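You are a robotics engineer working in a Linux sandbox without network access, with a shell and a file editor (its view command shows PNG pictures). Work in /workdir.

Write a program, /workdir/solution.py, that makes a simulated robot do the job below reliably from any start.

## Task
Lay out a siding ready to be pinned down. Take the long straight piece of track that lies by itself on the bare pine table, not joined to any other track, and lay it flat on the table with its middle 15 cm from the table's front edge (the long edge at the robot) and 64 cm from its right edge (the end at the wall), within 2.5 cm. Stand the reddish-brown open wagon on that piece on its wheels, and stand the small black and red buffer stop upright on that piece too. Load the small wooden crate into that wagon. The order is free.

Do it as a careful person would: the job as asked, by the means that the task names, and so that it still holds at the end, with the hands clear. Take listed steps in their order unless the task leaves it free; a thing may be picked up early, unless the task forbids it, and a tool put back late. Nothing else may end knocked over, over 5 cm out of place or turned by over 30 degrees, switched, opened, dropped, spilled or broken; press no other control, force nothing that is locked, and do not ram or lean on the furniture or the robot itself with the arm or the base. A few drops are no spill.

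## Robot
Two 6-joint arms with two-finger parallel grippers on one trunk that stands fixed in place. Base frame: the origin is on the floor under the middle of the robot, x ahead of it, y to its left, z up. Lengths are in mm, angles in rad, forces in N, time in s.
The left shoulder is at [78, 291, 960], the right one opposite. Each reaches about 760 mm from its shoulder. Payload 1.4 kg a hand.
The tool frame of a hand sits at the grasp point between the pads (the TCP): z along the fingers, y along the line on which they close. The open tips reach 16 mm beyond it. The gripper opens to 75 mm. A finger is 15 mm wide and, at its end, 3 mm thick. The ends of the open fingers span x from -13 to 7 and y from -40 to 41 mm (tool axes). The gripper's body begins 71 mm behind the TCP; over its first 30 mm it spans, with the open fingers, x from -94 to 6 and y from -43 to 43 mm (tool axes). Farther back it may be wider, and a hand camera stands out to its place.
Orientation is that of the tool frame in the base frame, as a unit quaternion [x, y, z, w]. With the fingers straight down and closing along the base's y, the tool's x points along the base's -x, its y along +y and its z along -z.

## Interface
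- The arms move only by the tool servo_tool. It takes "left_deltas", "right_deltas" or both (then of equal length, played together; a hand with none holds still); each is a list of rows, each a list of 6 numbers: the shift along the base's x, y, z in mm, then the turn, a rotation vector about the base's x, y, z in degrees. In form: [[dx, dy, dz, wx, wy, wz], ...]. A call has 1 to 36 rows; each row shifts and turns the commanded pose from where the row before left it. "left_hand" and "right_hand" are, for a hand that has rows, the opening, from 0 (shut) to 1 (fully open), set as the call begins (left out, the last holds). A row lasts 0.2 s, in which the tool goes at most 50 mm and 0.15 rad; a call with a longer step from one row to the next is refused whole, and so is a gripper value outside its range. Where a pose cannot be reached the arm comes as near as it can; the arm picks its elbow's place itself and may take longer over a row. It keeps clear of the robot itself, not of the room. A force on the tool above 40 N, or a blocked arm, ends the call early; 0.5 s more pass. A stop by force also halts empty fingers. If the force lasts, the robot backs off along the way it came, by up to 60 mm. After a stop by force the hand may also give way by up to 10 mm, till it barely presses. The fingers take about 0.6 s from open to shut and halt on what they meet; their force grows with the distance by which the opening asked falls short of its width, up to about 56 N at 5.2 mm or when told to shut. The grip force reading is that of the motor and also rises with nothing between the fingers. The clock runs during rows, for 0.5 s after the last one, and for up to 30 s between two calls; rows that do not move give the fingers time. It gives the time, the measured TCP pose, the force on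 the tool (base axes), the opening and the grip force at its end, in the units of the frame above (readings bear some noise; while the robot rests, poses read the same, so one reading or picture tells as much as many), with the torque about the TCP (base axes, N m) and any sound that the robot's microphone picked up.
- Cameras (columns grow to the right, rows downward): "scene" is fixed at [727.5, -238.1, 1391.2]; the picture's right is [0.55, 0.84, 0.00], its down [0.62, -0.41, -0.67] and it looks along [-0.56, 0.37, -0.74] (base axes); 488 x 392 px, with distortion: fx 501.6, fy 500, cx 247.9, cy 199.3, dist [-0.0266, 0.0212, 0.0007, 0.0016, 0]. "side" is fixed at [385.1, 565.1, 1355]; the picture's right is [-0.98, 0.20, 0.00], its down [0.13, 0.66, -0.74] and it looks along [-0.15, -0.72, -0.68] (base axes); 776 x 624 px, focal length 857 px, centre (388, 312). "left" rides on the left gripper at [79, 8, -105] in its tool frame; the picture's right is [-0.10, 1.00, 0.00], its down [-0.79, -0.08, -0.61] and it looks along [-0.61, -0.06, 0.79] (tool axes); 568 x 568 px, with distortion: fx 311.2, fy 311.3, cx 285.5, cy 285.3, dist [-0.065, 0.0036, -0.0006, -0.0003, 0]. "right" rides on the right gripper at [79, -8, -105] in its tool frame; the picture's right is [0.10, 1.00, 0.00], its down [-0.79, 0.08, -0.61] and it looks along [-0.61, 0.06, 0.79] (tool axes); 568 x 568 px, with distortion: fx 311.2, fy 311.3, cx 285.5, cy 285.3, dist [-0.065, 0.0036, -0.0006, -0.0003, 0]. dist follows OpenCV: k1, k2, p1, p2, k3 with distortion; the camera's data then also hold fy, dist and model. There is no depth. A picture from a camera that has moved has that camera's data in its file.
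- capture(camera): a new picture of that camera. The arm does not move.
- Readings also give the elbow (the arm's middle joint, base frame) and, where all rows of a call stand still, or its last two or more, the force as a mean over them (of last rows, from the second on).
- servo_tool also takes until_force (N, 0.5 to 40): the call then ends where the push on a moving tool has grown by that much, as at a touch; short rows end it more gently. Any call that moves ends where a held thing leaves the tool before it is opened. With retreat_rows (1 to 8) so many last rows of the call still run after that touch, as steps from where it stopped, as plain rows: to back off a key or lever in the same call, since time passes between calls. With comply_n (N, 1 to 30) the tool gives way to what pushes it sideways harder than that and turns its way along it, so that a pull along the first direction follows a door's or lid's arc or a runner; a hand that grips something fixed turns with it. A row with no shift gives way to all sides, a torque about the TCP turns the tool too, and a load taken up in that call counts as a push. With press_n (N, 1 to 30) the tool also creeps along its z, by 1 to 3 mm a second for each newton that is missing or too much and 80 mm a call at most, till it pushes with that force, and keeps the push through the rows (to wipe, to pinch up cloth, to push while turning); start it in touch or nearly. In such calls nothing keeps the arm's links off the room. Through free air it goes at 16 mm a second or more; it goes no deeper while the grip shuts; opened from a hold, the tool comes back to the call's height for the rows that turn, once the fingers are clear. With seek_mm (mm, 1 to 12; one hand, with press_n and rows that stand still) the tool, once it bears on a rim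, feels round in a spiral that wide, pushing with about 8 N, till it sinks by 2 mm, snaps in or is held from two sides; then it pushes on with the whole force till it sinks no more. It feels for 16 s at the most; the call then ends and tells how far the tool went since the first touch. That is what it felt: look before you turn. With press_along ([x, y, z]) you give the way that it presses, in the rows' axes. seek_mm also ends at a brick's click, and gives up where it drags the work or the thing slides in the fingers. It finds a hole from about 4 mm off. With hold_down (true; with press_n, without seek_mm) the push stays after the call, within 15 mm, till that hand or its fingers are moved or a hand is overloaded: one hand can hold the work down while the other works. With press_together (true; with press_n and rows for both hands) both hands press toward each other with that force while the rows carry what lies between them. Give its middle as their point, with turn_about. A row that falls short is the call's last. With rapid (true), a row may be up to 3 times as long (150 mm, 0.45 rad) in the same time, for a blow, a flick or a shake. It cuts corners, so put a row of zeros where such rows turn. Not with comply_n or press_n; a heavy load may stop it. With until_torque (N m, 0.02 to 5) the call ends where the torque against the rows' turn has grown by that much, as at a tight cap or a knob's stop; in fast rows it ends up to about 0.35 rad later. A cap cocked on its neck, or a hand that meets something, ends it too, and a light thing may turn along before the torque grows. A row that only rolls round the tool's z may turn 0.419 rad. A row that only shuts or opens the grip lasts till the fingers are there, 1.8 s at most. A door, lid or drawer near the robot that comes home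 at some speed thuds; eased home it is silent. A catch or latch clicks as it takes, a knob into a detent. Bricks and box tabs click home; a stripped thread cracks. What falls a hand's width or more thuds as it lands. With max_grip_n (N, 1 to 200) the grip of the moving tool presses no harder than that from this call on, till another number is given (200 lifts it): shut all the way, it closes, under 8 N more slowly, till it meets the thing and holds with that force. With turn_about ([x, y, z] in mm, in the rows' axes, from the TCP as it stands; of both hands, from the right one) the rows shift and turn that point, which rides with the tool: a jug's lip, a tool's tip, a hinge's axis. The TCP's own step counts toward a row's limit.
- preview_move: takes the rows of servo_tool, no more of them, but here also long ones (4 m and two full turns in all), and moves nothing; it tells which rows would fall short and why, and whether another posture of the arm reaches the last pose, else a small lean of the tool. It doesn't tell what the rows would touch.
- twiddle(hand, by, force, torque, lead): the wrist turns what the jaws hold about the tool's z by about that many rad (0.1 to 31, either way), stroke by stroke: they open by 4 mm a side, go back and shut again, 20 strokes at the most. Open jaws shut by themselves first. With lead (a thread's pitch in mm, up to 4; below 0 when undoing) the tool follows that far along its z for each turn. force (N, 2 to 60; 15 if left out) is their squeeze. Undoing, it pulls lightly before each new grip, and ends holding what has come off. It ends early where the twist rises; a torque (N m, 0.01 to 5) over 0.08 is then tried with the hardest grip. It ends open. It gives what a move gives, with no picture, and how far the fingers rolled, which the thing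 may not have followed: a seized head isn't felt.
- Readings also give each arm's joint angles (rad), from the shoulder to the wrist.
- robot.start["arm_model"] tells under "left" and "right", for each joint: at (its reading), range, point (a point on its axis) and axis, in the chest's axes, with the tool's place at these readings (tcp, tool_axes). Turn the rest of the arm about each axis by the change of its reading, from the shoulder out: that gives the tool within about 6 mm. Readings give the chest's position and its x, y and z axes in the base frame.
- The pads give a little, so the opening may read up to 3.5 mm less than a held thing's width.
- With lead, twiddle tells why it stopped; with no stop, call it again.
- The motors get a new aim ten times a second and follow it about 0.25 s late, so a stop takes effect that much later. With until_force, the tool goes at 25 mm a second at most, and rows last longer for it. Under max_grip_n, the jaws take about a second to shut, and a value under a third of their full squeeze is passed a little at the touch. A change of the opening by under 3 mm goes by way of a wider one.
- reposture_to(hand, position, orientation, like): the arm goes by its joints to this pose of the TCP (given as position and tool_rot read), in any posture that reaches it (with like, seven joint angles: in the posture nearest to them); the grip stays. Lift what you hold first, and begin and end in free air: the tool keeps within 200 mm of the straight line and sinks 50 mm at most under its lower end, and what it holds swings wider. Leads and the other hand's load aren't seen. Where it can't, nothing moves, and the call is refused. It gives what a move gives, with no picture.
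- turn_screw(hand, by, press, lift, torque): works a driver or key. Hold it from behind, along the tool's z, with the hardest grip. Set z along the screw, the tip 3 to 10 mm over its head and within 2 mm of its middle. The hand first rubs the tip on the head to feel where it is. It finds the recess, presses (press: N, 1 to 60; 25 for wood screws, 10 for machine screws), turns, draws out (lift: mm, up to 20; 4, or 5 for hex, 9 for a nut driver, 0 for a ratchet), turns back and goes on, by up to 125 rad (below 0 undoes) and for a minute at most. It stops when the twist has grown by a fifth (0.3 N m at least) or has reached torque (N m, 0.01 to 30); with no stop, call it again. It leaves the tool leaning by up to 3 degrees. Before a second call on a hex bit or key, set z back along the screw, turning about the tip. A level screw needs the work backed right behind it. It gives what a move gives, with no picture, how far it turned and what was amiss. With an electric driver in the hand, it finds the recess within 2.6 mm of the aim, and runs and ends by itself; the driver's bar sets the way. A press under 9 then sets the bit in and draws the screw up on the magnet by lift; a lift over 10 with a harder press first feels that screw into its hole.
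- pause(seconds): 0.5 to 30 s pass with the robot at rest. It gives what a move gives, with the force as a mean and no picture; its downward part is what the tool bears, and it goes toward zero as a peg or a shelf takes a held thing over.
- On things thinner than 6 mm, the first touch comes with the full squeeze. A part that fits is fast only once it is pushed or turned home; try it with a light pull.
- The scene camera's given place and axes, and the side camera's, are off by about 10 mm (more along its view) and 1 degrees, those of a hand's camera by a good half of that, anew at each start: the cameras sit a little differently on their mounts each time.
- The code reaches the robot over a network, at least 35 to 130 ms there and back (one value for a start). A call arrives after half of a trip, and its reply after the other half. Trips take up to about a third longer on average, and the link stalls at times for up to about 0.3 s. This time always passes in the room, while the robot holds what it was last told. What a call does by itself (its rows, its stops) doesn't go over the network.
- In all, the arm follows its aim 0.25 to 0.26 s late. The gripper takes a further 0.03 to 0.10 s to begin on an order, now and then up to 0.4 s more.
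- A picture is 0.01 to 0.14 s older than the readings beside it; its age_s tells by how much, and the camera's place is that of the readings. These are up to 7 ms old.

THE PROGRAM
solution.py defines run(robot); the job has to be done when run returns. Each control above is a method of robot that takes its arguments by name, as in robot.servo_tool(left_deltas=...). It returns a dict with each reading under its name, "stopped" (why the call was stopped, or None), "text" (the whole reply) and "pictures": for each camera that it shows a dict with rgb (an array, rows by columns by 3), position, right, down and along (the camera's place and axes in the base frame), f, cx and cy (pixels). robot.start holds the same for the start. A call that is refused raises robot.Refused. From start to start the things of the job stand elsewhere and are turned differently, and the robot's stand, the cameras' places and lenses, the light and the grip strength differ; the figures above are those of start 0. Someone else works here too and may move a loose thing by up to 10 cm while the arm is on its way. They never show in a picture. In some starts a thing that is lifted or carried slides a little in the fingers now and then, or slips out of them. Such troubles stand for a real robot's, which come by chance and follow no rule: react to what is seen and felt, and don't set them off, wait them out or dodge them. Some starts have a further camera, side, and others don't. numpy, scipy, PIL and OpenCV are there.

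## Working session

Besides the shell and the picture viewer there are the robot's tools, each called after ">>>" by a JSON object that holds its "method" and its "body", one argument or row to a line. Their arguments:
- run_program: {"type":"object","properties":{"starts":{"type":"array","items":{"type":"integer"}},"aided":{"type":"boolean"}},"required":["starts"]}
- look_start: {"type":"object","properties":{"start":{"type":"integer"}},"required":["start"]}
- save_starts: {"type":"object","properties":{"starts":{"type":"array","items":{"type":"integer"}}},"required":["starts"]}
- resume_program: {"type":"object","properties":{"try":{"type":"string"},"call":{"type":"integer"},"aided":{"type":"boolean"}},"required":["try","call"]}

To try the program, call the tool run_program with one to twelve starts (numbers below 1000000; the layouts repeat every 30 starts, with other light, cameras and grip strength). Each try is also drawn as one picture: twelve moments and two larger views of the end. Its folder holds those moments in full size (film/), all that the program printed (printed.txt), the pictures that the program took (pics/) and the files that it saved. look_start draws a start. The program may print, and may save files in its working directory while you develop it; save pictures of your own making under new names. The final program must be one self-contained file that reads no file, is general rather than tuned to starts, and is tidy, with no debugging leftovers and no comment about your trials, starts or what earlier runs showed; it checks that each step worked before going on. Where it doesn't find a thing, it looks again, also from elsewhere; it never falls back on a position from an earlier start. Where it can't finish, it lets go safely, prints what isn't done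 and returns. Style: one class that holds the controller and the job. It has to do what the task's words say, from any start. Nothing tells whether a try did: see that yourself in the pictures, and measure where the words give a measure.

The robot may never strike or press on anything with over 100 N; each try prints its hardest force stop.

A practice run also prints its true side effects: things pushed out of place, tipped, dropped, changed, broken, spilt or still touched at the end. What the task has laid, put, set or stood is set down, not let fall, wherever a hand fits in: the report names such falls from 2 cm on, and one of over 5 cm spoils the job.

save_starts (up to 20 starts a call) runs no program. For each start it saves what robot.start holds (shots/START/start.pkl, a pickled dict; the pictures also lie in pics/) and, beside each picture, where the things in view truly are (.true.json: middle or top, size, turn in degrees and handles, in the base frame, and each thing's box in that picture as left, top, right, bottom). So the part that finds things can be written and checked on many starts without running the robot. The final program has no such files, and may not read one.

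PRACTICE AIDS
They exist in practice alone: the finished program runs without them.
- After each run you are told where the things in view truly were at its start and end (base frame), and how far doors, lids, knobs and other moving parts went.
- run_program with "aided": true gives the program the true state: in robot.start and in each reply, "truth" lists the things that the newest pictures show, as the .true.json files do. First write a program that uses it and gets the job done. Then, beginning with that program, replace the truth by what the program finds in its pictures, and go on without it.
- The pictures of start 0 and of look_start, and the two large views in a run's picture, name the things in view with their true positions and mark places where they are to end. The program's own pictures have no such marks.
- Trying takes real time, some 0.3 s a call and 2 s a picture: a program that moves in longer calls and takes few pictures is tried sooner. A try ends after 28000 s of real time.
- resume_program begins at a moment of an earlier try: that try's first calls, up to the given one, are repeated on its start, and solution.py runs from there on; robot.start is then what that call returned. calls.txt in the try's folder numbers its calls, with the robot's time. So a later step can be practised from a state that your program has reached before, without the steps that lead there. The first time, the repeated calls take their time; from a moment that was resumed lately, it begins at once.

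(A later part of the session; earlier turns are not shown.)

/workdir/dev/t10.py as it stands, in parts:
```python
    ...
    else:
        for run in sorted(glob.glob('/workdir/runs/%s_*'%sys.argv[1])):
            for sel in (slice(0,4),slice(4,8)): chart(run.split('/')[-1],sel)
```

```bash
cd /workdir; cmp solution.py dev/sol_v25.py; cmp dev/sol.py dev/sol_v25.py && echo "dev/sol.py is the tested version"; grep -v settle runs/035_start323/log.txt | cut -c1-210 | grep -E "chart|TRANSFER|DONE|look_over|TROUBLE| tr\(" | tail -60
```

```text
dev/sol.py is the tested version
 50   111s   look r tip 449.4 168.2 20.7  tr(320.4 69.8 -0.0) cr(449.2 166.6 43.1) p188b66b31t190c33 T trk(320 210) 
 55   115s   look r tip 448.0 165.1 23.5  tr(320.4 69.7 -0.0) cr(449.6 166.8 37.9) p180b63b34t225c31 T trk(320 210) 
 58   118s   look r tip 449.1 167.2 22.0  tr(320.4 69.8 0.0) cr(449.2 166.7 41.8) p191b66b30t188c24 T trk(320 210) 
 63   122s   look r tip 447.3 164.9 8.2  tr(320.4 69.9 0.0) cr(450.3 166.1 41.2) p164b49b30t207c31 T trk(320 210) 
 65   123s   look r tip 448.2 167.4 12.4  tr(320.4 70.0 -0.1) cr(450.1 166.1 41.5) p167b56b31t201c37 T trk(320 210) 
 69   129s   look r tip 449.5 166.5 29.9  tr(320.4 69.8 -0.0) HELD(0.0 0.0 0.0 0.0 0.0 0.0) at(450.6 165.1 14.1 -0.4 0.3 41.1) p195b65b34t214 T crate rel 128.0 96.9 24.0 yaw -48 tilt 0
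 78   140s DONE crate placed False rel 122.1 151.2 0.0 0.0 0.0 3.1 goal 353.7 150.0 T crate rel 121.6 151.3 8.0 yaw -89 tilt 0
 78   140s look_over ['track', 'wagon', 'buffer stop', 'crate']
 80   147s   look r tip 227.0 135.3 166.3  tr(320.4 69.0 -0.0) wa(232.6 217.7 -0.1) cr(443.2 220.1 3.0) f92p130b103b29t215w72c12 T trk(320 210) 
 82   150s   look r tip 389.5 130.6 164.9  tr(320.3 69.1 -0.0) cr(443.8 220.9 -3.0) f93p125b92b53t160c19 T trk(320 210) 
 84   154s   look r tip 84.1 130.6 156.3  tr(320.3 69.8 0.3) wa(223.0 218.8 -0.9) bu(103.5 241.8 343.8) cr(428.4 218.6 3.0) f49p131b106t109w17b42c4 T trk(320 210) 
 84   154s TRANSFER track 
 86   158s   look r tip 319.4 70.0 57.6  tr(320.3 68.9 -0.0) f87p103b49b17t253 T trk(320 210) 
 89   163s   look r tip 322.8 68.4 12.7  tr(314.4 57.9 -0.5) cr(443.8 221.4 2.5) f102p119b24b17t205c11 T trk(418 199) 
 91   165s   look r tip 314.7 58.1 11.1  tr(314.4 57.9 -0.6) cr(442.2 221.0 2.5) f97p102b24b17t189c9 T trk(418 199) 
 93   166s   look r tip 314.4 57.5 8.3  tr(314.4 57.9 -0.5) f96p99b23b17t188 T trk(418 199) 
107   185s look_over ['track']
109   187s   look r tip 225.1 128.3 159.2  tr(455.4 149.6 0.0) wa(231.6 217.8 -0.1) cr(444.1 220.2 8.5) f92p69b107b27t126w74c9 T trk(456 291) 
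109   187s DONE track placed False rel 0.0 0.0 0.0 0.0 0.0 -0.0 goal 353.7 150.0 T trk(456 291) track rel -0.0 0.0 2.0 yaw 0 tilt 0
109   187s look_over ['track', 'wagon', 'buffer stop', 'crate']
111   189s   look r tip 224.5 131.0 165.0  tr(455.4 149.5 -0.0) wa(231.7 217.7 -0.0) cr(443.2 220.3 -3.2) f92p68b104b27t126w75c13 T trk(456 291) 
113   192s   look r tip 388.0 130.2 160.1  tr(455.4 149.8 0.0) cr(443.3 220.7 2.8) f91p15b94b52t216c19 T trk(456 291) 
115   195s   look r tip 86.8 132.9 157.6  tr(455.4 151.9 0.8) wa(222.3 219.3 -1.2) bu(103.0 242.0 344.1) cr(429.2 220.4 -8.7) f48p104b106t45w20b39c5 T trk(456 291) 
115   195s TRANSFER track 
117   200s   look r tip 452.2 151.7 57.9  tr(455.4 149.8 -0.0) cr(443.4 221.0 1.7) f71b83b39t238c35 T trk(456 291) 
121   206s   look r tip 456.4 148.5 10.3  tr(455.4 149.7 0.1) cr(442.9 220.8 1.3) f46b47b28t261c37 T trk(456 291) 
123   207s   look r tip 457.4 149.8 7.2  tr(455.4 149.6 0.2) cr(442.9 220.8 0.7) f45b45b28t262c40 T trk(456 291) 
137   225s look_over ['track']
139   227s   look r tip 225.9 129.3 160.9  tr(354.3 152.8 0.0) wa(231.5 217.7 -0.1) cr(441.1 217.7 0.4) f93p41b106b29t184w73c11 T trk(355 294) 
139   227s DONE track placed True rel -0.0 0.0 0.0 0.0 0.0 0.0 goal 353.7 150.0 T trk(355 294) track rel 0.0 0.0 2.0 yaw 0 tilt 0
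139   227s TRANSFER wagon 
142   239s   look l tip 233.3 216.7 57.2  tr(354.3 153.5 0.1) wa(233.6 218.4 -0.3) f43p38b88t120w114 T trk(355 294) 
145   243s   look l tip 233.8 217.3 37.1  tr(354.3 153.5 0.2) wa(233.4 218.4 -0.2) f37p43b91t95w119 T trk(355 294) 
147   245s   look l tip 233.8 217.4 11.9  tr(354.3 153.7 0.3) wa(233.4 218.7 0.0) f18p47b96t95w107 T trk(355 294) 
151   250s   look l tip 230.2 217.3 23.1  tr(354.3 153.6 0.2) HELD(-1.4 0.2 1.1 0.0 0.5 -0.6) at(230.7 217.4 14.4 -0.2 1.3 -1.1) f25p49b102t102 T wagon rel -123.0 63.6 29.0 yaw -1 tilt 1
153   252s   look l tip 280.2 154.5 31.5  tr(354.3 153.4 -0.0) HELD(-1.4 0.1 1.1 -0.0 0.6 -0.5) at(281.1 154.7 22.8 0.3 -1.2 0.2) f74b106t110 T wagon rel -72.8 0.7 37.0 yaw 0 tilt 2
156   255s   look l tip 279.8 153.1 18.9  tr(354.3 153.5 0.0) HELD(-1.7 0.2 1.3 -0.1 1.0 -0.5) at(280.2 153.3 10.4 -0.0 0.2 -0.1) f66b80t108 T wagon rel -72.8 -0.7 25.0 yaw 0 tilt 1
161   262s   look l tip 276.8 153.2 52.2  tr(354.3 153.4 0.1) wa(277.7 153.1 0.1) f78b105t121w106 T trk(355 294) 
161   262s DONE wagon placed True rel -76.6 -0.1 5.2 0.0 0.0 -0.1 goal 353.7 150.0 T wagon rel -75.7 -0.7 21.0 yaw 0 tilt 0
161   262s TRANSFER buffer stop 
163   268s   look l tip 93.0 243.9 56.4  tr(354.3 153.8 0.2) bu(117.4 241.8 344.7) f82p99b81b26r14t18b66 T trk(355 294) 
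176   290s   look l tip 426.0 156.5 63.7  tr(354.3 152.4 0.2) cr(443.2 220.6 0.8) HELD(3.3 -0.0 0.0 -0.1 -6.5 0.0) at(439.4 156.8 52.9 1.0 -0.8 0.4) f79p13b75b37r17t150c38 T stop rel 83.4 4.2 59.0 yaw 0 tilt 6
178   293s   look l tip 426.5 153.4 22.7  tr(354.3 152.7 0.2) cr(443.5 221.1 1.9) HELD(0.2 -0.0 -0.9 -0.1 -0.7 0.1) at(437.4 153.5 9.6 -0.1 5.6 0.5) f64p21b47b29t139c39 T stop rel 83.4 0.0 18.0 yaw 0 tilt 6
182   297s   look l tip 426.6 151.1 20.6  tr(354.3 151.5 -0.0) cr(443.8 221.1 3.7) HELD(1.4 0.0 -1.0 0.2 0.5 -0.1) at(439.8 151.1 9.1 0.3 1.3 -0.0) f66p14b39b29r17t137c36 T stop rel 84.1 -0.7 19.0 yaw 0 tilt 4
188   307s   look l tip 424.3 150.9 51.5  tr(354.3 151.4 -0.1) bu(438.0 149.1 -5.5) cr(443.5 220.9 2.7) f68p23b52b32r27t122b45c39 T trk(356 293) 
188   307s DONE buffer stop placed True rel 83.7 -2.2 5.2 0.0 0.0 -5.4 goal 353.7 150.0 T stop rel 84.9 -1.4 13.0 yaw -1 tilt 4
188   307s TRANSFER crate 
191   318s   look r tip 443.8 216.6 55.3  tr(354.3 152.2 -0.3) bu(440.9 149.7 -0.6) cr(442.3 221.2 3.5) p19b116b17t239b83c32 T trk(356 293) 
195   324s   look r tip 442.7 222.6 23.8  tr(354.3 152.3 -0.4) bu(440.4 149.9 0.7) cr(441.5 221.9 3.7) b104t253b63c35 T trk(356 293) 
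197   325s   look r tip 441.3 222.3 14.0  tr(354.3 152.0 -0.3) bu(440.2 149.7 0.7) cr(441.2 218.9 4.1) b97t257b58c25 T trk(356 293) 
201   331s   look r tip 440.2 220.3 51.9  tr(354.3 152.3 -0.3) bu(441.0 149.9 -0.3) HELD(0.0 0.0 0.0 0.0 0.0 0.0) at(440.4 218.2 42.7 -0.5 0.0 4.5) p17b107b24t220b89 T crate rel 83.4 66.5 51.0 yaw -85 tilt 0
203   338s   look r tip 280.3 158.7 63.2  tr(354.3 151.3 -0.4) wa(278.4 151.9 0.1) HELD(0.0 0.0 0.0 0.0 0.0 0.0) at(278.6 158.7 53.9 -0.1 -1.8 -90.0) f84b99b63t60w75 T crate rel -75.0 7.1 61.0 yaw 0 tilt 2
208   344s   look r tip 281.8 151.3 52.3  tr(354.3 151.7 -0.4) wa(279.9 152.0 -0.6) bu(435.2 150.5 8.4) HELD(0.0 0.0 0.0 0.0 0.0 0.0) at(279.8 151.2 43.0 -0.2 -0.4 -89.9) f83b90b61t74w63b12 T crate rel -75.0 -1
213   348s   look r tip 282.2 149.3 47.8  tr(354.3 151.6 -0.2) wa(278.5 151.6 -0.5) bu(434.6 149.1 0.1) HELD(0.0 0.0 0.0 0.0 0.0 0.0) at(280.2 149.2 38.6 -0.4 -0.4 -90.5) f82b88b61t79w61b12 T crate rel -72.8 -2
215   349s   look r tip 280.5 150.4 48.7  tr(354.3 151.5 -0.2) wa(278.1 151.4 -0.6) bu(435.4 150.0 -3.2) HELD(0.0 0.0 0.0 0.0 0.0 0.0) at(278.4 150.5 39.5 -0.1 0.1 -90.6) f82b90b61t79w60b8 T crate rel -74.2 -0.
221   357s   look r tip 280.5 149.6 59.3  tr(354.3 151.5 -0.3) wa(278.7 151.5 -0.2) bu(434.8 151.9 5.0) cr(279.0 151.4 -0.6) f74b79b42r24t82w83b16 T trk(356 293) 
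221   357s DONE crate placed True rel -75.3 -0.5 22.2 0.0 0.0 -0.3 goal 353.7 150.0 T crate rel -73.5 -2.8 32.0 yaw 0 tilt 0
221   357s look_over ['track', 'wagon', 'buffer stop', 'crate']
223   360s   look r tip 220.2 128.6 159.7  tr(354.3 151.4 -0.3) wa(277.4 150.8 -0.3) cr(279.6 151.5 -0.2) f90p44b108b26t86w64 T trk(356 293) 
225   363s   look r tip 392.2 133.1 165.1  tr(354.4 151.8 -0.3) wa(281.9 150.9 -0.0) bu(440.0 149.7 1.1) f93p27b90b53t99w33b25 T trk(356 293) cmp: EOF on ‘dev/sol_v25.py’ after byte 74386, line 1413
```

```bash
cd /workdir; python - <<'E'
import cv2,numpy as np
d='/workdir/runs/034_start323/pics/'
n=['203_left','209_left','211_left','215_right','217_right','222_right']
t=[cv2.putText(cv2.imread(d+k+'.png'),k,(5,20),0,0.7,(255,255,255),2) for k in n]
cv2.imwrite('m.png',np.vstack([np.hstack(t[:3]),np.hstack(t[3:])]))
E
```

```text
(no output)
```

View /workdir/m.png

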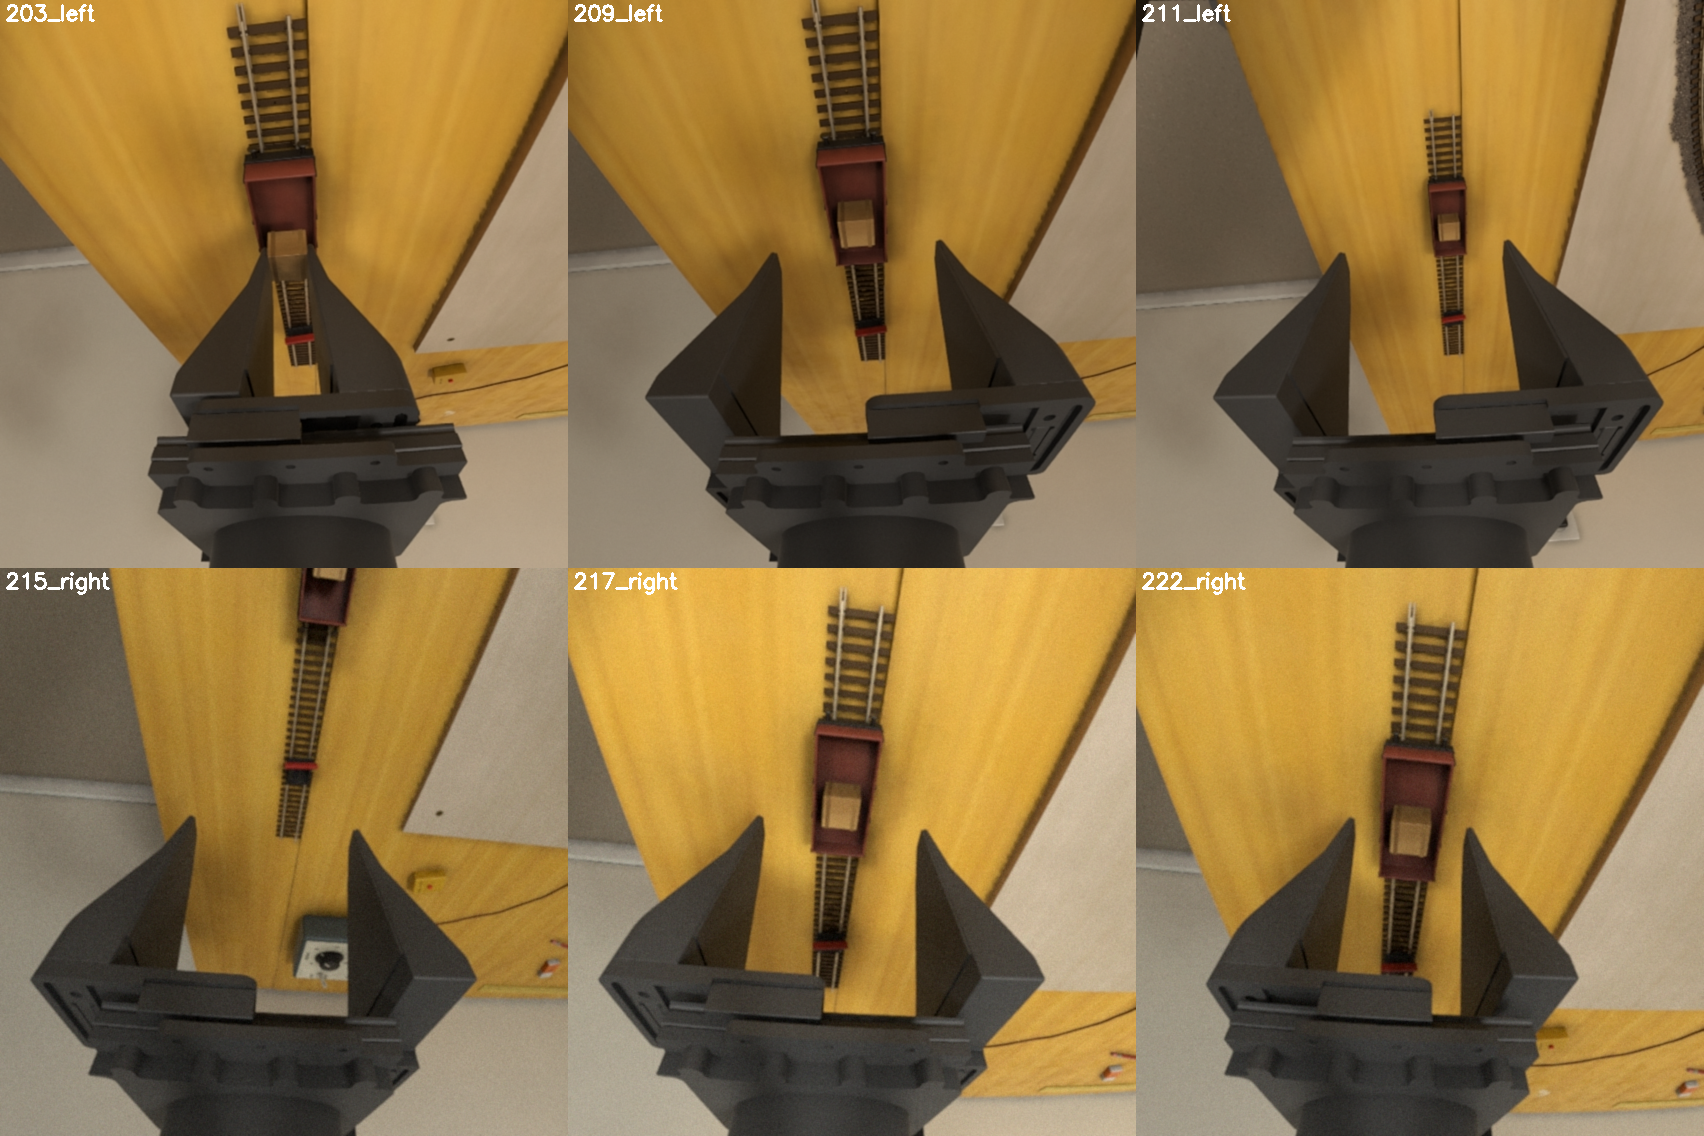

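```bash
cd /workdir; printf 'def run(robot):\n    robot.capture(camera="left")\n' > solution.py; ls runs/034_start323/pics | grep -E '^(209|211|215)_'; cat runs/034_start323/pics/211_left.json | head -c 700
```

```text
209_left.json
209_left.png
211_left.json
211_left.png
215_right.json
215_right.png
{"position": [294.4, 102.2, 1017.7], "right": [0.7916, 0.6108, -0.0167], "down": [0.4537, -0.5693, 0.6856], "along": [0.4092, -0.5503, -0.7278], "f": 311.2, "cx": 285.5, "cy": 285.3, "fy": 311.3, "dist": [-0.065, 0.0036, -0.0006, -0.0003, 0], "model": "radial", "age_s": 0.016}
```

>>> {"method": "resume_program", "body": {
  "try": "034_start323",
  "call": 182,
  "aided": true
}}

```text
start 323: the program ran to its end; ended at 312 s after 1 calls; force stops 0; side effects: none; picture: runs/036_start323/film.png
truly, at the start (base frame, mm): long straight track middle [375.0, -78.0, 752.0], turned -45.0 degrees; open wagon middle [402.0, 88.0, 766.0], turned 29.0 degrees; buffer stop middle [351.0, 190.0, 759.0], turned -60.0 degrees; model crate middle [534.0, -99.0, 758.0], turned 85.0 degrees; brown wagon bed top [402.0, 88.0, 767.0], turned 29.0 degrees; curved track middle [486.0, 235.0, 762.0], turned -22.0 degrees; long straight track middle [220.0, 433.0, 762.0], turned -45.0 degrees
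truly, at the end (base frame, mm): long straight track middle [466.0, -57.0, 752.0], turned -45.0 degrees; open wagon middle [407.0, 1.0, 771.0], turned -45.0 degrees; buffer stop middle [521.0, -109.0, 763.0], turned -42.0 degrees; model crate middle [408.0, -1.0, 782.0], turned 45.0 degrees; brown wagon bed top [407.0, 1.0, 772.0], turned -45.0 degrees; long straight track middle [220.0, 433.0, 762.0], turned -45.0 degrees; model locomotive middle [146.0, 507.0, 791.0], turned -45.0 degrees; thin-nosed pliers middle [273.0, 624.0, 765.0], turned 17.0 degrees; pliers handle middle [272.0, 642.0, 765.0], turned to 11.0 degrees (shut 11.0, open 0.0); track tester middle [753.0, -74.0, 758.0], turned -31.0 degrees; curved track middle [486.0, 235.0, 762.0], turned -22.0 degrees; speed knob middle [783.0, -253.0, 804.0], turned to 0.0 degrees (shut 0.0, open 270.0); curved track middle [21.0, 701.0, 762.0], turned -67.0 degrees; train controller middle [799.0, -261.0, 773.0], turned -45.0 degrees; pin packet middle [489.0, 687.0, 765.0]; direction switch middle [824.0, -293.0, 812.0], turned to -22.0 degrees (shut -22.0, open 22.0)
truly, parts that move: speed knob turns from 0 (shut) to 270 (open) degrees: 0 at the start, 0 to 0 on the way, 0 at the end; direction switch turns from -22 (shut) to 22 (open) degrees: -22 at the start, -22 to -22 on the way, -22 at the end; pliers handle turns from 11 (shut) to 0 (open) degrees: 11 at the start, 11 to 11 on the way, 11 at the end
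```

```bash
cd /workdir; cp dev/sol_v25.py solution.py; cmp solution.py runs/034_start323/solution.py && echo "tested version restored"
```

```text
tested version restored
```

```bash
cd /workdir; python - <<'E'
import os
d='runs/034_start323/'
caps=[l.split()[:2] for l in open(d+'calls.txt') if 'capture' in l]
pics=sorted(p[:-4] for p in os.listdir(d+'pics') if p.endswith('.png') and not p.startswith('000'))
print(len(caps),len(pics))
print([(p,*c) for p,c in zip(pics,caps) if 100<int(p[:3])<130 or 208<int(p[:3])<218])
E
printf 'def run(robot):\n    robot.capture(camera="right")\n' > solution.py
```

```text
124 124
[('101_right', '81', '158.6'), ('105_right', '84', '160.9'), ('111_right', '90', '168.3'), ('114_right', '92', '171.1'), ('116_right', '94', '172.9'), ('123_right', '100', '181.9'), ('127_left', '103', '193.8'), ('209_left', '177', '297.9'), ('211_left', '179', '300.6'), ('215_right', '182', '311.6'), ('217_right', '184', '316.8')]
```

>>> {"method": "resume_program", "body": {
  "try": "034_start323",
  "call": 100,
  "aided": true
}}

```text
start 323: the program ran to its end; ended at 182 s after 1 calls; force stops 0; side effects: none; picture: runs/037_start323/film.png
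truly, at the start (base frame, mm): long straight track middle [375.0, -78.0, 752.0], turned -45.0 degrees; open wagon middle [402.0, 88.0, 766.0], turned 29.0 degrees; buffer stop middle [351.0, 190.0, 759.0], turned -60.0 degrees; model crate middle [534.0, -99.0, 758.0], turned 85.0 degrees; brown wagon bed top [402.0, 88.0, 767.0], turned 29.0 degrees; curved track middle [486.0, 235.0, 762.0], turned -22.0 degrees; long straight track middle [220.0, 433.0, 762.0], turned -45.0 degrees
truly, at the end (base frame, mm): long straight track middle [460.0, -51.0, 752.0], turned -45.0 degrees; open wagon middle [420.0, 88.0, 766.0], turned -45.0 degrees; buffer stop middle [351.0, 190.0, 759.0], turned -60.0 degrees; model crate middle [568.0, -58.0, 758.0], turned 46.0 degrees; brown wagon bed top [420.0, 88.0, 767.0], turned -45.0 degrees; long straight track middle [220.0, 433.0, 762.0], turned -45.0 degrees; model locomotive middle [146.0, 507.0, 791.0], turned -45.0 degrees; curved track middle [486.0, 235.0, 762.0], turned -22.0 degrees; curved track middle [21.0, 701.0, 762.0], turned -67.0 degrees
truly, parts that move: speed knob turns from 0 (shut) to 270 (open) degrees: 0 at the start, 0 to 0 on the way, 0 at the end; direction switch turns from -22 (shut) to 22 (open) degrees: -22 at the start, -22 to -22 on the way, -22 at the end
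```

```bash
cd /workdir; cp dev/sol_v25.py solution.py; cmp solution.py runs/034_start323/solution.py && echo "tested version restored"; sed -n '1121,1322p' solution.py
```

```text
tested version restored
    def where(self, thing):
        """The pose of a thing on the table, also while it is held."""
        holder = [arm for arm in self.arms if arm.load is thing]
        return pose_of(self.hand(holder[0]) @ frame(thing.pose)) if holder else thing.pose

    def choose(self, thing, aside):
        """A plan to the thing's own place, or else, or if so told, to one where it can wait."""
        bearer = {self.wagon: self.track, self.stop: self.track, self.crate: self.wagon}.get(thing)
        plan = None
        if not aside and (bearer is None or bearer.known):
            plan = self.plan(thing, self.places_for(thing))
        if plan is None and (thing.held or thing is not self.track):
            plan = self.plan(thing, self.places_aside(thing))
        return plan

    # ------------------------------------------------------------ picking and placing

    def approach(self, thing, aside):
        """Bring an open hand over a thing and plan anew by what it sees there, till the plan stands."""
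        plan = None
        for _ in range(5):
            last, plan = plan, self.choose(thing, aside)
            if plan is None:
                raise Trouble(f"there is no way to take the {thing.name}")
            hover = frame(thing.pose) @ plan.hold
            hover[2, 3] = HOVER
            if last and self.miss(plan.arm, hover) < 20:
                return plan
            if last and last.arm is not plan.arm:
                last.arm.failed.append(frame(thing.pose) @ last.hold)
            self.travel(plan.arm, hover)
            if thing not in self.look(plan.arm).seen:
                thing.known = False
                plan.arm.failed.append(frame(thing.pose) @ plan.hold)
                raise Trouble(f"the {thing.name} is not where it was")
        raise Trouble(f"the hand does not come to rest over the {thing.name}")

    def grasp(self, thing, plan):
        arm = plan.arm
        self.open_to(arm, plan.gap)
        above = thing.size[2] + 7 - plan.hold[2, 3]
        for height, tolerance in ((above, 2.0), (6, 3.0) if thing is self.track else (0, 2.0)):
            for _ in range(4):
                goal = shift(z=height) @ frame(thing.pose) @ plan.hold
                self.settle(arm, goal, 1.2)
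                seen = thing in self.look(arm).seen
                miss = self.miss(arm, shift(z=height) @ frame(thing.pose) @ plan.hold)
                if miss > 20 or not thing.known or (height == above and not seen):
                    arm.failed.append(goal)
                    raise Trouble(f"the {thing.name} has moved")
                if miss < tolerance:
                    break
        if thing is self.track:
            press = 3 + 2 * min(thing.misses, 3)
            self.move(arm, shift(z=-press) @ frame(thing.pose) @ plan.hold, pace=3)
        self.open_to(arm, 0, max_grip_n=thing.force)
        self.servo(arm, np.zeros((2, 6)))
        if abs(arm.gap - thing.grips[0][3] + 1) > 3.5:
            self.open_to(arm, max(plan.gap, arm.gap + 6))
            arm.failed.append(goal)
            thing.misses += 1
            raise Trouble(f"the fingers did not close on the {thing.name}")
        inside = pose_of(np.linalg.inv(self.hand(arm)) @ frame(thing.pose))
        inside[[1, 3, 5]] = pose_of(np.linalg.inv(plan.hold))[[1, 3, 5]]
        thing.taken_from, thing.pose, thing.grasped = thing.pose, inside.copy(), inside
        thing.held, thing.placed, arm.load = True, False, thing
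        if thing is self.wagon and self.loaded(self.crate):
            self.crate.known = False

    def let_go(self, arm):
        thing = arm.load
        thing.pose[:] = self.where(thing) * [1, 1, 1, 0, 0, 1]
        thing.held, arm.load = False, None
        return thing

    def holding_at(self, arm, target, height):
        """The hand frame that holds the load that high over a target."""
        return shift(z=height) @ target @ np.linalg.inv(frame(arm.load.pose))

    def bring(self, arm, target):
        """Carry the load over a target, as low as what lies on the way allows."""
        thing = arm.load
        points = np.r_[carry(frame(thing.pose), footprint(thing)), finger_points(arm.gap)]
        now = frame(self.where(thing) * ON_TABLE)
        for height in (18, 30, 42, 48) if all(other.known for other in self.things) else (44,):
            start = self.holding_at(arm, now, height)
            end = self.holding_at(arm, target, height - target[2, 3])
            lifted = self.route(arm, arm.joints, start, 100)[-1]
            readings = forward(arm, self.route(arm, lifted, end, 8))[0]
            hands = np.linalg.inv(self.table_frame()) @ displaced(readings, arm.offset + arm.slack)
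            if height > target[2, 3] + 10 and self.room(carry(hands, points)).min() > 8.5:
                break
        self.settle(arm, start, 3)
        self.look(arm)
        self.move(arm, self.holding_at(arm, target, height - target[2, 3]), pace=16)
        self.look(arm)

    def set_down(self, arm, place, aside):
        thing = arm.load
        for _ in range(4):
            target = self.target(place)
            self.bring(arm, target)
            bearer_there = place.on is None or place.on.known
            free = self.room(carry(self.target(place), footprint(thing)), place.on)
            if bearer_there and free > 3 and np.abs(self.target(place) - target)[:2, 3].max() < 15:
                break
            plan = self.choose(thing, aside)
            if plan is None:
                raise Trouble(f"the place for the {thing.name} is no longer free")
            place = plan.place
        tolerance = 3.0 if place.on is None else 1.6 if thing is self.crate else 1.1
        above, lowest = 6.0, -2.5
        if place.on is self.wagon:
            rim = self.wagon.size[2] - BED_HEIGHT
            tips = carry(np.linalg.inv(frame(thing.pose)), finger_points(arm.gap))[:, 2].min()
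            above, lowest = rim + 7, rim + 5.5 - tips
        for _ in range(6):
            self.settle(arm, self.holding_at(arm, self.target(place), above), 0.6 * tolerance, 5)
            self.look(arm)
            miss = self.miss(arm, self.holding_at(arm, self.target(place), above))
            if miss > 12 or (place.on and not place.on.known):
                raise Trouble(f"the place for the {thing.name} has moved")
            if miss < tolerance:
                break
        for height in ((above + lowest) / 2, lowest) if place.on is self.wagon else (lowest,):
            self.move(arm, self.holding_at(arm, self.target(place), height), pace=2.5)
        if thing is self.stop and place.on:  # rub it across the rails till it sinks onto them
            self.move(arm, *(self.holding_at(arm, self.target(place) @ shift(y=y), -5)
                             for y in (1.2, -1.2, 2.2, -2.2, 0.4)), pace=1.2)
        self.release(arm, place.on)
        thing.pose[2] = self.target(place)[2, 3]

    def release(self, arm, bearer=None):
        """Open the fingers and rise. Fingers caught between the wagon's walls first go a little up."""
        gap = self.opening(self.hand(arm)[None], arm.load, bearer)[0][0]
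        self.open_to(arm, gap)
        for _ in range(3):
            if bearer is self.wagon and arm.gap < gap - 2:
                self.open_to(arm, 0)
                self.move(arm, shift(z=4) @ self.hand(arm), pace=2.5)
                self.open_to(arm, gap)
        self.let_go(arm)
        self.move(arm, self.raised(arm, HOVER + 5), pace=8)

    def transfer(self, thing, aside=False):
        """Move a thing to its place or aside, and see how it stands there."""
        plan = self.choose(thing, aside) if thing.held else self.approach(thing, aside)
        if plan is None:
            raise Trouble(f"there is no place for the {thing.name}")
        if aside or thing.held or not self.stands(thing, strict=True):
            if not thing.held:
                self.grasp(thing, plan)
            self.set_down(plan.arm, plan.place, aside)
            self.open_to(plan.arm, FULL_GAP)
            if thing is self.track:
                self.look_over([thing])
            elif thing not in self.look(plan.arm).seen:
                thing.known = False
        thing.placed = thing.known and self.stands(thing, strict=True)

    def pull_out(self, thing):
        """Drag a small thing away from the shoulder plate, which bars a proper hold on it."""
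        def hand(x, aside, height):
            return self.from_base(x, self.in_base(thing.pose)[1] + aside, TABLE_HEIGHT + height, 0, -14)

        arm, x = self.left, max(self.in_base(thing.pose)[0] - 5, PLATE_FRONT + 3)
        self.travel(arm, hand(x + 60, 0, HOVER))
        self.open_to(arm, 60)
        self.settle(arm, hand(x + 50, 0, 25), 2)
        self.look(arm)
        if not thing.known:
            raise Trouble(f"the {thing.name} is not where it was")
        end = max((hand(max(x + 35, 235), aside, 7) for aside in (0, 35, -35, 70)),
                  key=lambda place: min(self.room(carry(place, footprint(thing) * 2), thing), 15))
        self.settle(arm, hand(x + 4, 0, 9), 2)
        self.move(arm, hand(x, 0, 3), pace=3)
        thing.known, thing.misses = False, thing.misses + 1
        self.open_to(arm, 0, max_grip_n=thing.force)
        self.move(arm, end, pace=8)
        self.open_to(arm, FULL_GAP)
        self.move(arm, self.raised(arm, HOVER), pace=8)
        self.look(arm)

    def recover(self):
        """After trouble, take the hands up and open those that hold nothing."""
        for arm in self.arms:
            if arm.shut and not arm.load:
                self.open_to(arm, arm.gap + 8)
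            if not arm.parked:
                self.move(arm, shift(z=10) @ self.raised(arm, 20 if arm.load else HOVER), pace=8)
                if not arm.load:
                    self.open_to(arm, FULL_GAP)

    def leave(self, arm):
        """Lower whatever is still held till it is borne, let go of it and clear the hand away."""
        if arm.load:
            depth = max(self.where(arm.load)[2], 0) + 2
            down = np.tile([0, 0, -2.0, 0, 0, 0], (int(min(depth / 2 + 1, 36)), 1))
            self.read(self.robot.servo_tool(**{arm.name + "_deltas": down.tolist()}, until_force=8))
            self.release(arm)
        self.park(arm)
```

```bash
cd /workdir; python - <<'E'
import os
d='runs/034_start323/'
caps=[l.split()[:2] for l in open(d+'calls.txt') if 'capture' in l]
pics=sorted(p[:-4] for p in os.listdir(d+'pics') if p.endswith('.png') and not p.startswith('000'))
print([(p,*c) for p,c in zip(pics,caps) if 140<int(p[:3])<186])
import cv2,numpy as np
n=['144_left','149_left','165_left','171_left','174_left','181_left']
t=[cv2.putText(cv2.imread(d+'pics/'+k+'.png')[:420],k,(5,20),0,0.7,(255,255,255),2) for k in n]
cv2.imwrite('m.png',np.vstack([np.hstack(t[:3]),np.hstack(t[3:])]))
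E
printf 'def run(robot):\n    robot.capture(camera="left")\n' > solution.py
```

```text
[('141_left', '116', '208.9'), ('144_left', '118', '210.5'), ('149_left', '123', '217.1'), ('152_left', '125', '223.3'), ('155_left', '128', '229.6'), ('158_left', '131', '232.0'), ('163_left', '135', '237.3'), ('165_left', '137', '244.3'), ('171_left', '142', '250.0'), ('174_left', '145', '253.0'), ('181_left', '151', '264.7'), ('183_left', '153', '266.9'), ('185_left', '155', '269.2')]
```

View /workdir/m.png

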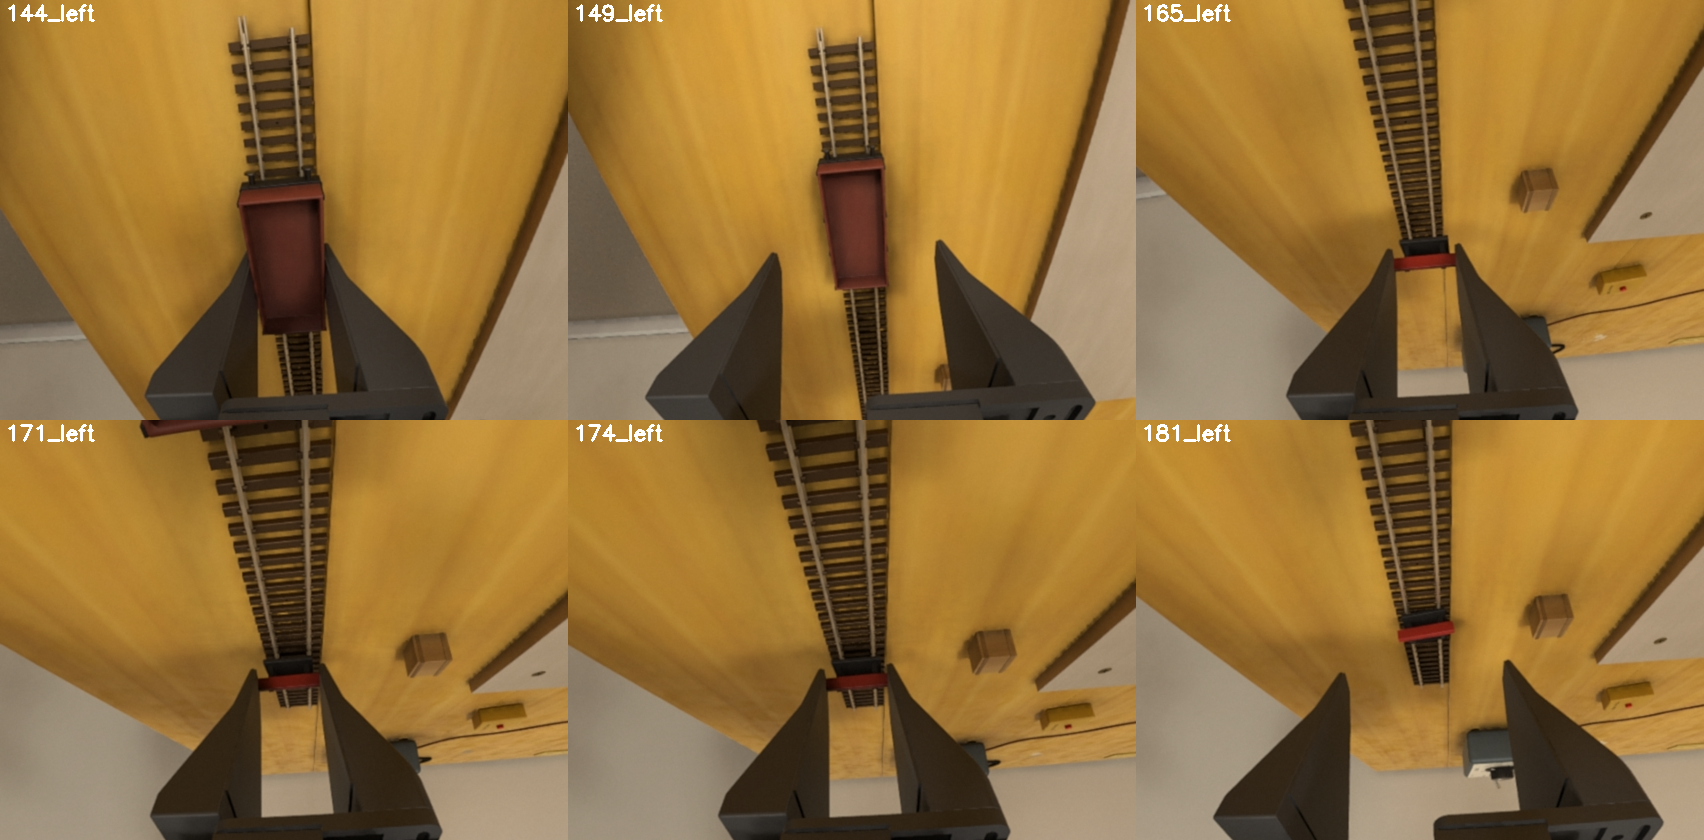

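>>> {"method": "resume_program", "body": {
  "try": "034_start323",
  "call": 145,
  "aided": true
}}

```text
start 323: the program ran to its end; ended at 253 s after 1 calls; force stops 0; side effects: buffer stop is still touched; picture: runs/038_start323/film.png
truly, at the start (base frame, mm): long straight track middle [375.0, -78.0, 752.0], turned -45.0 degrees; open wagon middle [402.0, 88.0, 766.0], turned 29.0 degrees; buffer stop middle [351.0, 190.0, 759.0], turned -60.0 degrees; model crate middle [534.0, -99.0, 758.0], turned 85.0 degrees; brown wagon bed top [402.0, 88.0, 767.0], turned 29.0 degrees; curved track middle [486.0, 235.0, 762.0], turned -22.0 degrees; long straight track middle [220.0, 433.0, 762.0], turned -45.0 degrees
truly, at the end (base frame, mm): long straight track middle [461.0, -53.0, 752.0], turned -45.0 degrees; open wagon middle [403.0, 6.0, 771.0], turned -45.0 degrees; buffer stop middle [515.0, -106.0, 772.0], turned -42.0 degrees; model crate middle [568.0, -58.0, 758.0], turned 46.0 degrees; brown wagon bed top [403.0, 6.0, 772.0], turned -45.0 degrees; track tester middle [753.0, -74.0, 758.0], turned -31.0 degrees; curved track middle [486.0, 235.0, 762.0], turned -22.0 degrees; train controller middle [799.0, -261.0, 773.0], turned -45.0 degrees; track lead middle [870.0, -4.0, 756.0]; power track middle [813.0, 224.0, 764.0], turned 23.0 degrees
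truly, parts that move: pliers handle turns from 11 (shut) to 0 (open) degrees: 11 at the start, 11 to 11 on the way, 11 at the end; speed knob turns from 0 (shut) to 270 (open) degrees: 0 at the start, 0 to 0 on the way, 0 at the end
```

>>> {"method": "resume_program", "body": {
  "try": "034_start323",
  "call": 151,
  "aided": true
}}

```text
start 323: the program ran to its end; ended at 265 s after 1 calls; force stops 0; side effects: none; picture: runs/039_start323/film.png
truly, at the start (base frame, mm): long straight track middle [375.0, -78.0, 752.0], turned -45.0 degrees; open wagon middle [402.0, 88.0, 766.0], turned 29.0 degrees; buffer stop middle [351.0, 190.0, 759.0], turned -60.0 degrees; model crate middle [534.0, -99.0, 758.0], turned 85.0 degrees; brown wagon bed top [402.0, 88.0, 767.0], turned 29.0 degrees; curved track middle [486.0, 235.0, 762.0], turned -22.0 degrees; long straight track middle [220.0, 433.0, 762.0], turned -45.0 degrees
truly, at the end (base frame, mm): long straight track middle [466.0, -57.0, 752.0], turned -45.0 degrees; open wagon middle [407.0, 1.0, 771.0], turned -45.0 degrees; buffer stop middle [521.0, -109.0, 763.0], turned -42.0 degrees; model crate middle [568.0, -58.0, 758.0], turned 46.0 degrees; brown wagon bed top [407.0, 1.0, 772.0], turned -45.0 degrees; track tester middle [753.0, -74.0, 758.0], turned -31.0 degrees; speed knob middle [783.0, -253.0, 804.0], turned to 0.0 degrees (shut 0.0, open 270.0); curved track middle [486.0, 235.0, 762.0], turned -22.0 degrees; train controller middle [799.0, -261.0, 773.0], turned -45.0 degrees; direction switch middle [824.0, -293.0, 812.0], turned to -22.0 degrees (shut -22.0, open 22.0); track lead middle [870.0, -4.0, 756.0]; power track middle [813.0, 224.0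, 764.0], turned 23.0 degrees
truly, parts that move: speed knob turns from 0 (shut) to 270 (open) degrees: 0 at the start, 0 to 0 on the way, 0 at the end; direction switch turns from -22 (shut) to 22 (open) degrees: -22 at the start, -22 to -22 on the way, -22 at the end
```

```bash
cd /workdir; cp dev/sol_v25.py solution.py; cmp solution.py runs/034_start323/solution.py && echo "tested version restored"
```

```text
tested version restored
```

```bash
cd /workdir; cat > dev/ends.py <<'E'
import sys,glob,cv2,numpy as np
t=[]
for r in sys.argv[1:]:
  for d in sorted(glob.glob('/workdir/runs/%s_*'%r)):
    im=cv2.imread(sorted(glob.glob(d+'/film/*.png'))[-1]); h,w=im.shape[:2]
    im=cv2.resize(im[int(h*.3):],(390,220))
    cv2.putText(im,d.split('/')[-1],(5,16),0,0.5,(255,255,255),1)
    t.append(im)
while len(t)%4: t.append(np.zeros_like(t[0]))
cv2.imwrite('/workdir/m.png',np.vstack([np.hstack(t[i:i+4]) for i in range(0,len(t),4)]))
E
python dev/ends.py 033 034
python - <<'E'
import numpy as np
D={211:(410,-42,490,-12),214:(339,-42,420,-10),217:(375,-78,454,-42),220:(339,-42,418,-7),223:(339,-42,420,-10),226:(339,-42,415,-6),229:(375,-78,454,-41),232:(339,28,418,59),235:(339,-42,417,-5),238:(375,-78,457,-44),
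302:(410,-42,482,-4),305:(339,-42,417,-9),308:(375,-78,456,-43),311:(339,-42,418,-9),314:(339,-42,419,-6),317:(339,-42,420,-4),320:(339,-42,418,-7),323:(375,-78,456,-44),326:(339,-42,418,-5),329:(375,-7,453,27)}
print({k:round(float(np.hypot(a+78-c,b+36-d)),1) for k,(a,b,c,d) in D.items()})
E
```

```text
{211: 6.3, 214: 5.0, 217: 1.0, 220: 1.4, 223: 5.0, 226: 2.0, 229: 1.4, 232: 5.1, 235: 1.0, 238: 4.5, 302: 6.3, 305: 3.0, 308: 3.2, 311: 3.2, 314: 2.0, 317: 3.6, 320: 1.4, 323: 3.6, 326: 1.4, 329: 2.0}
```

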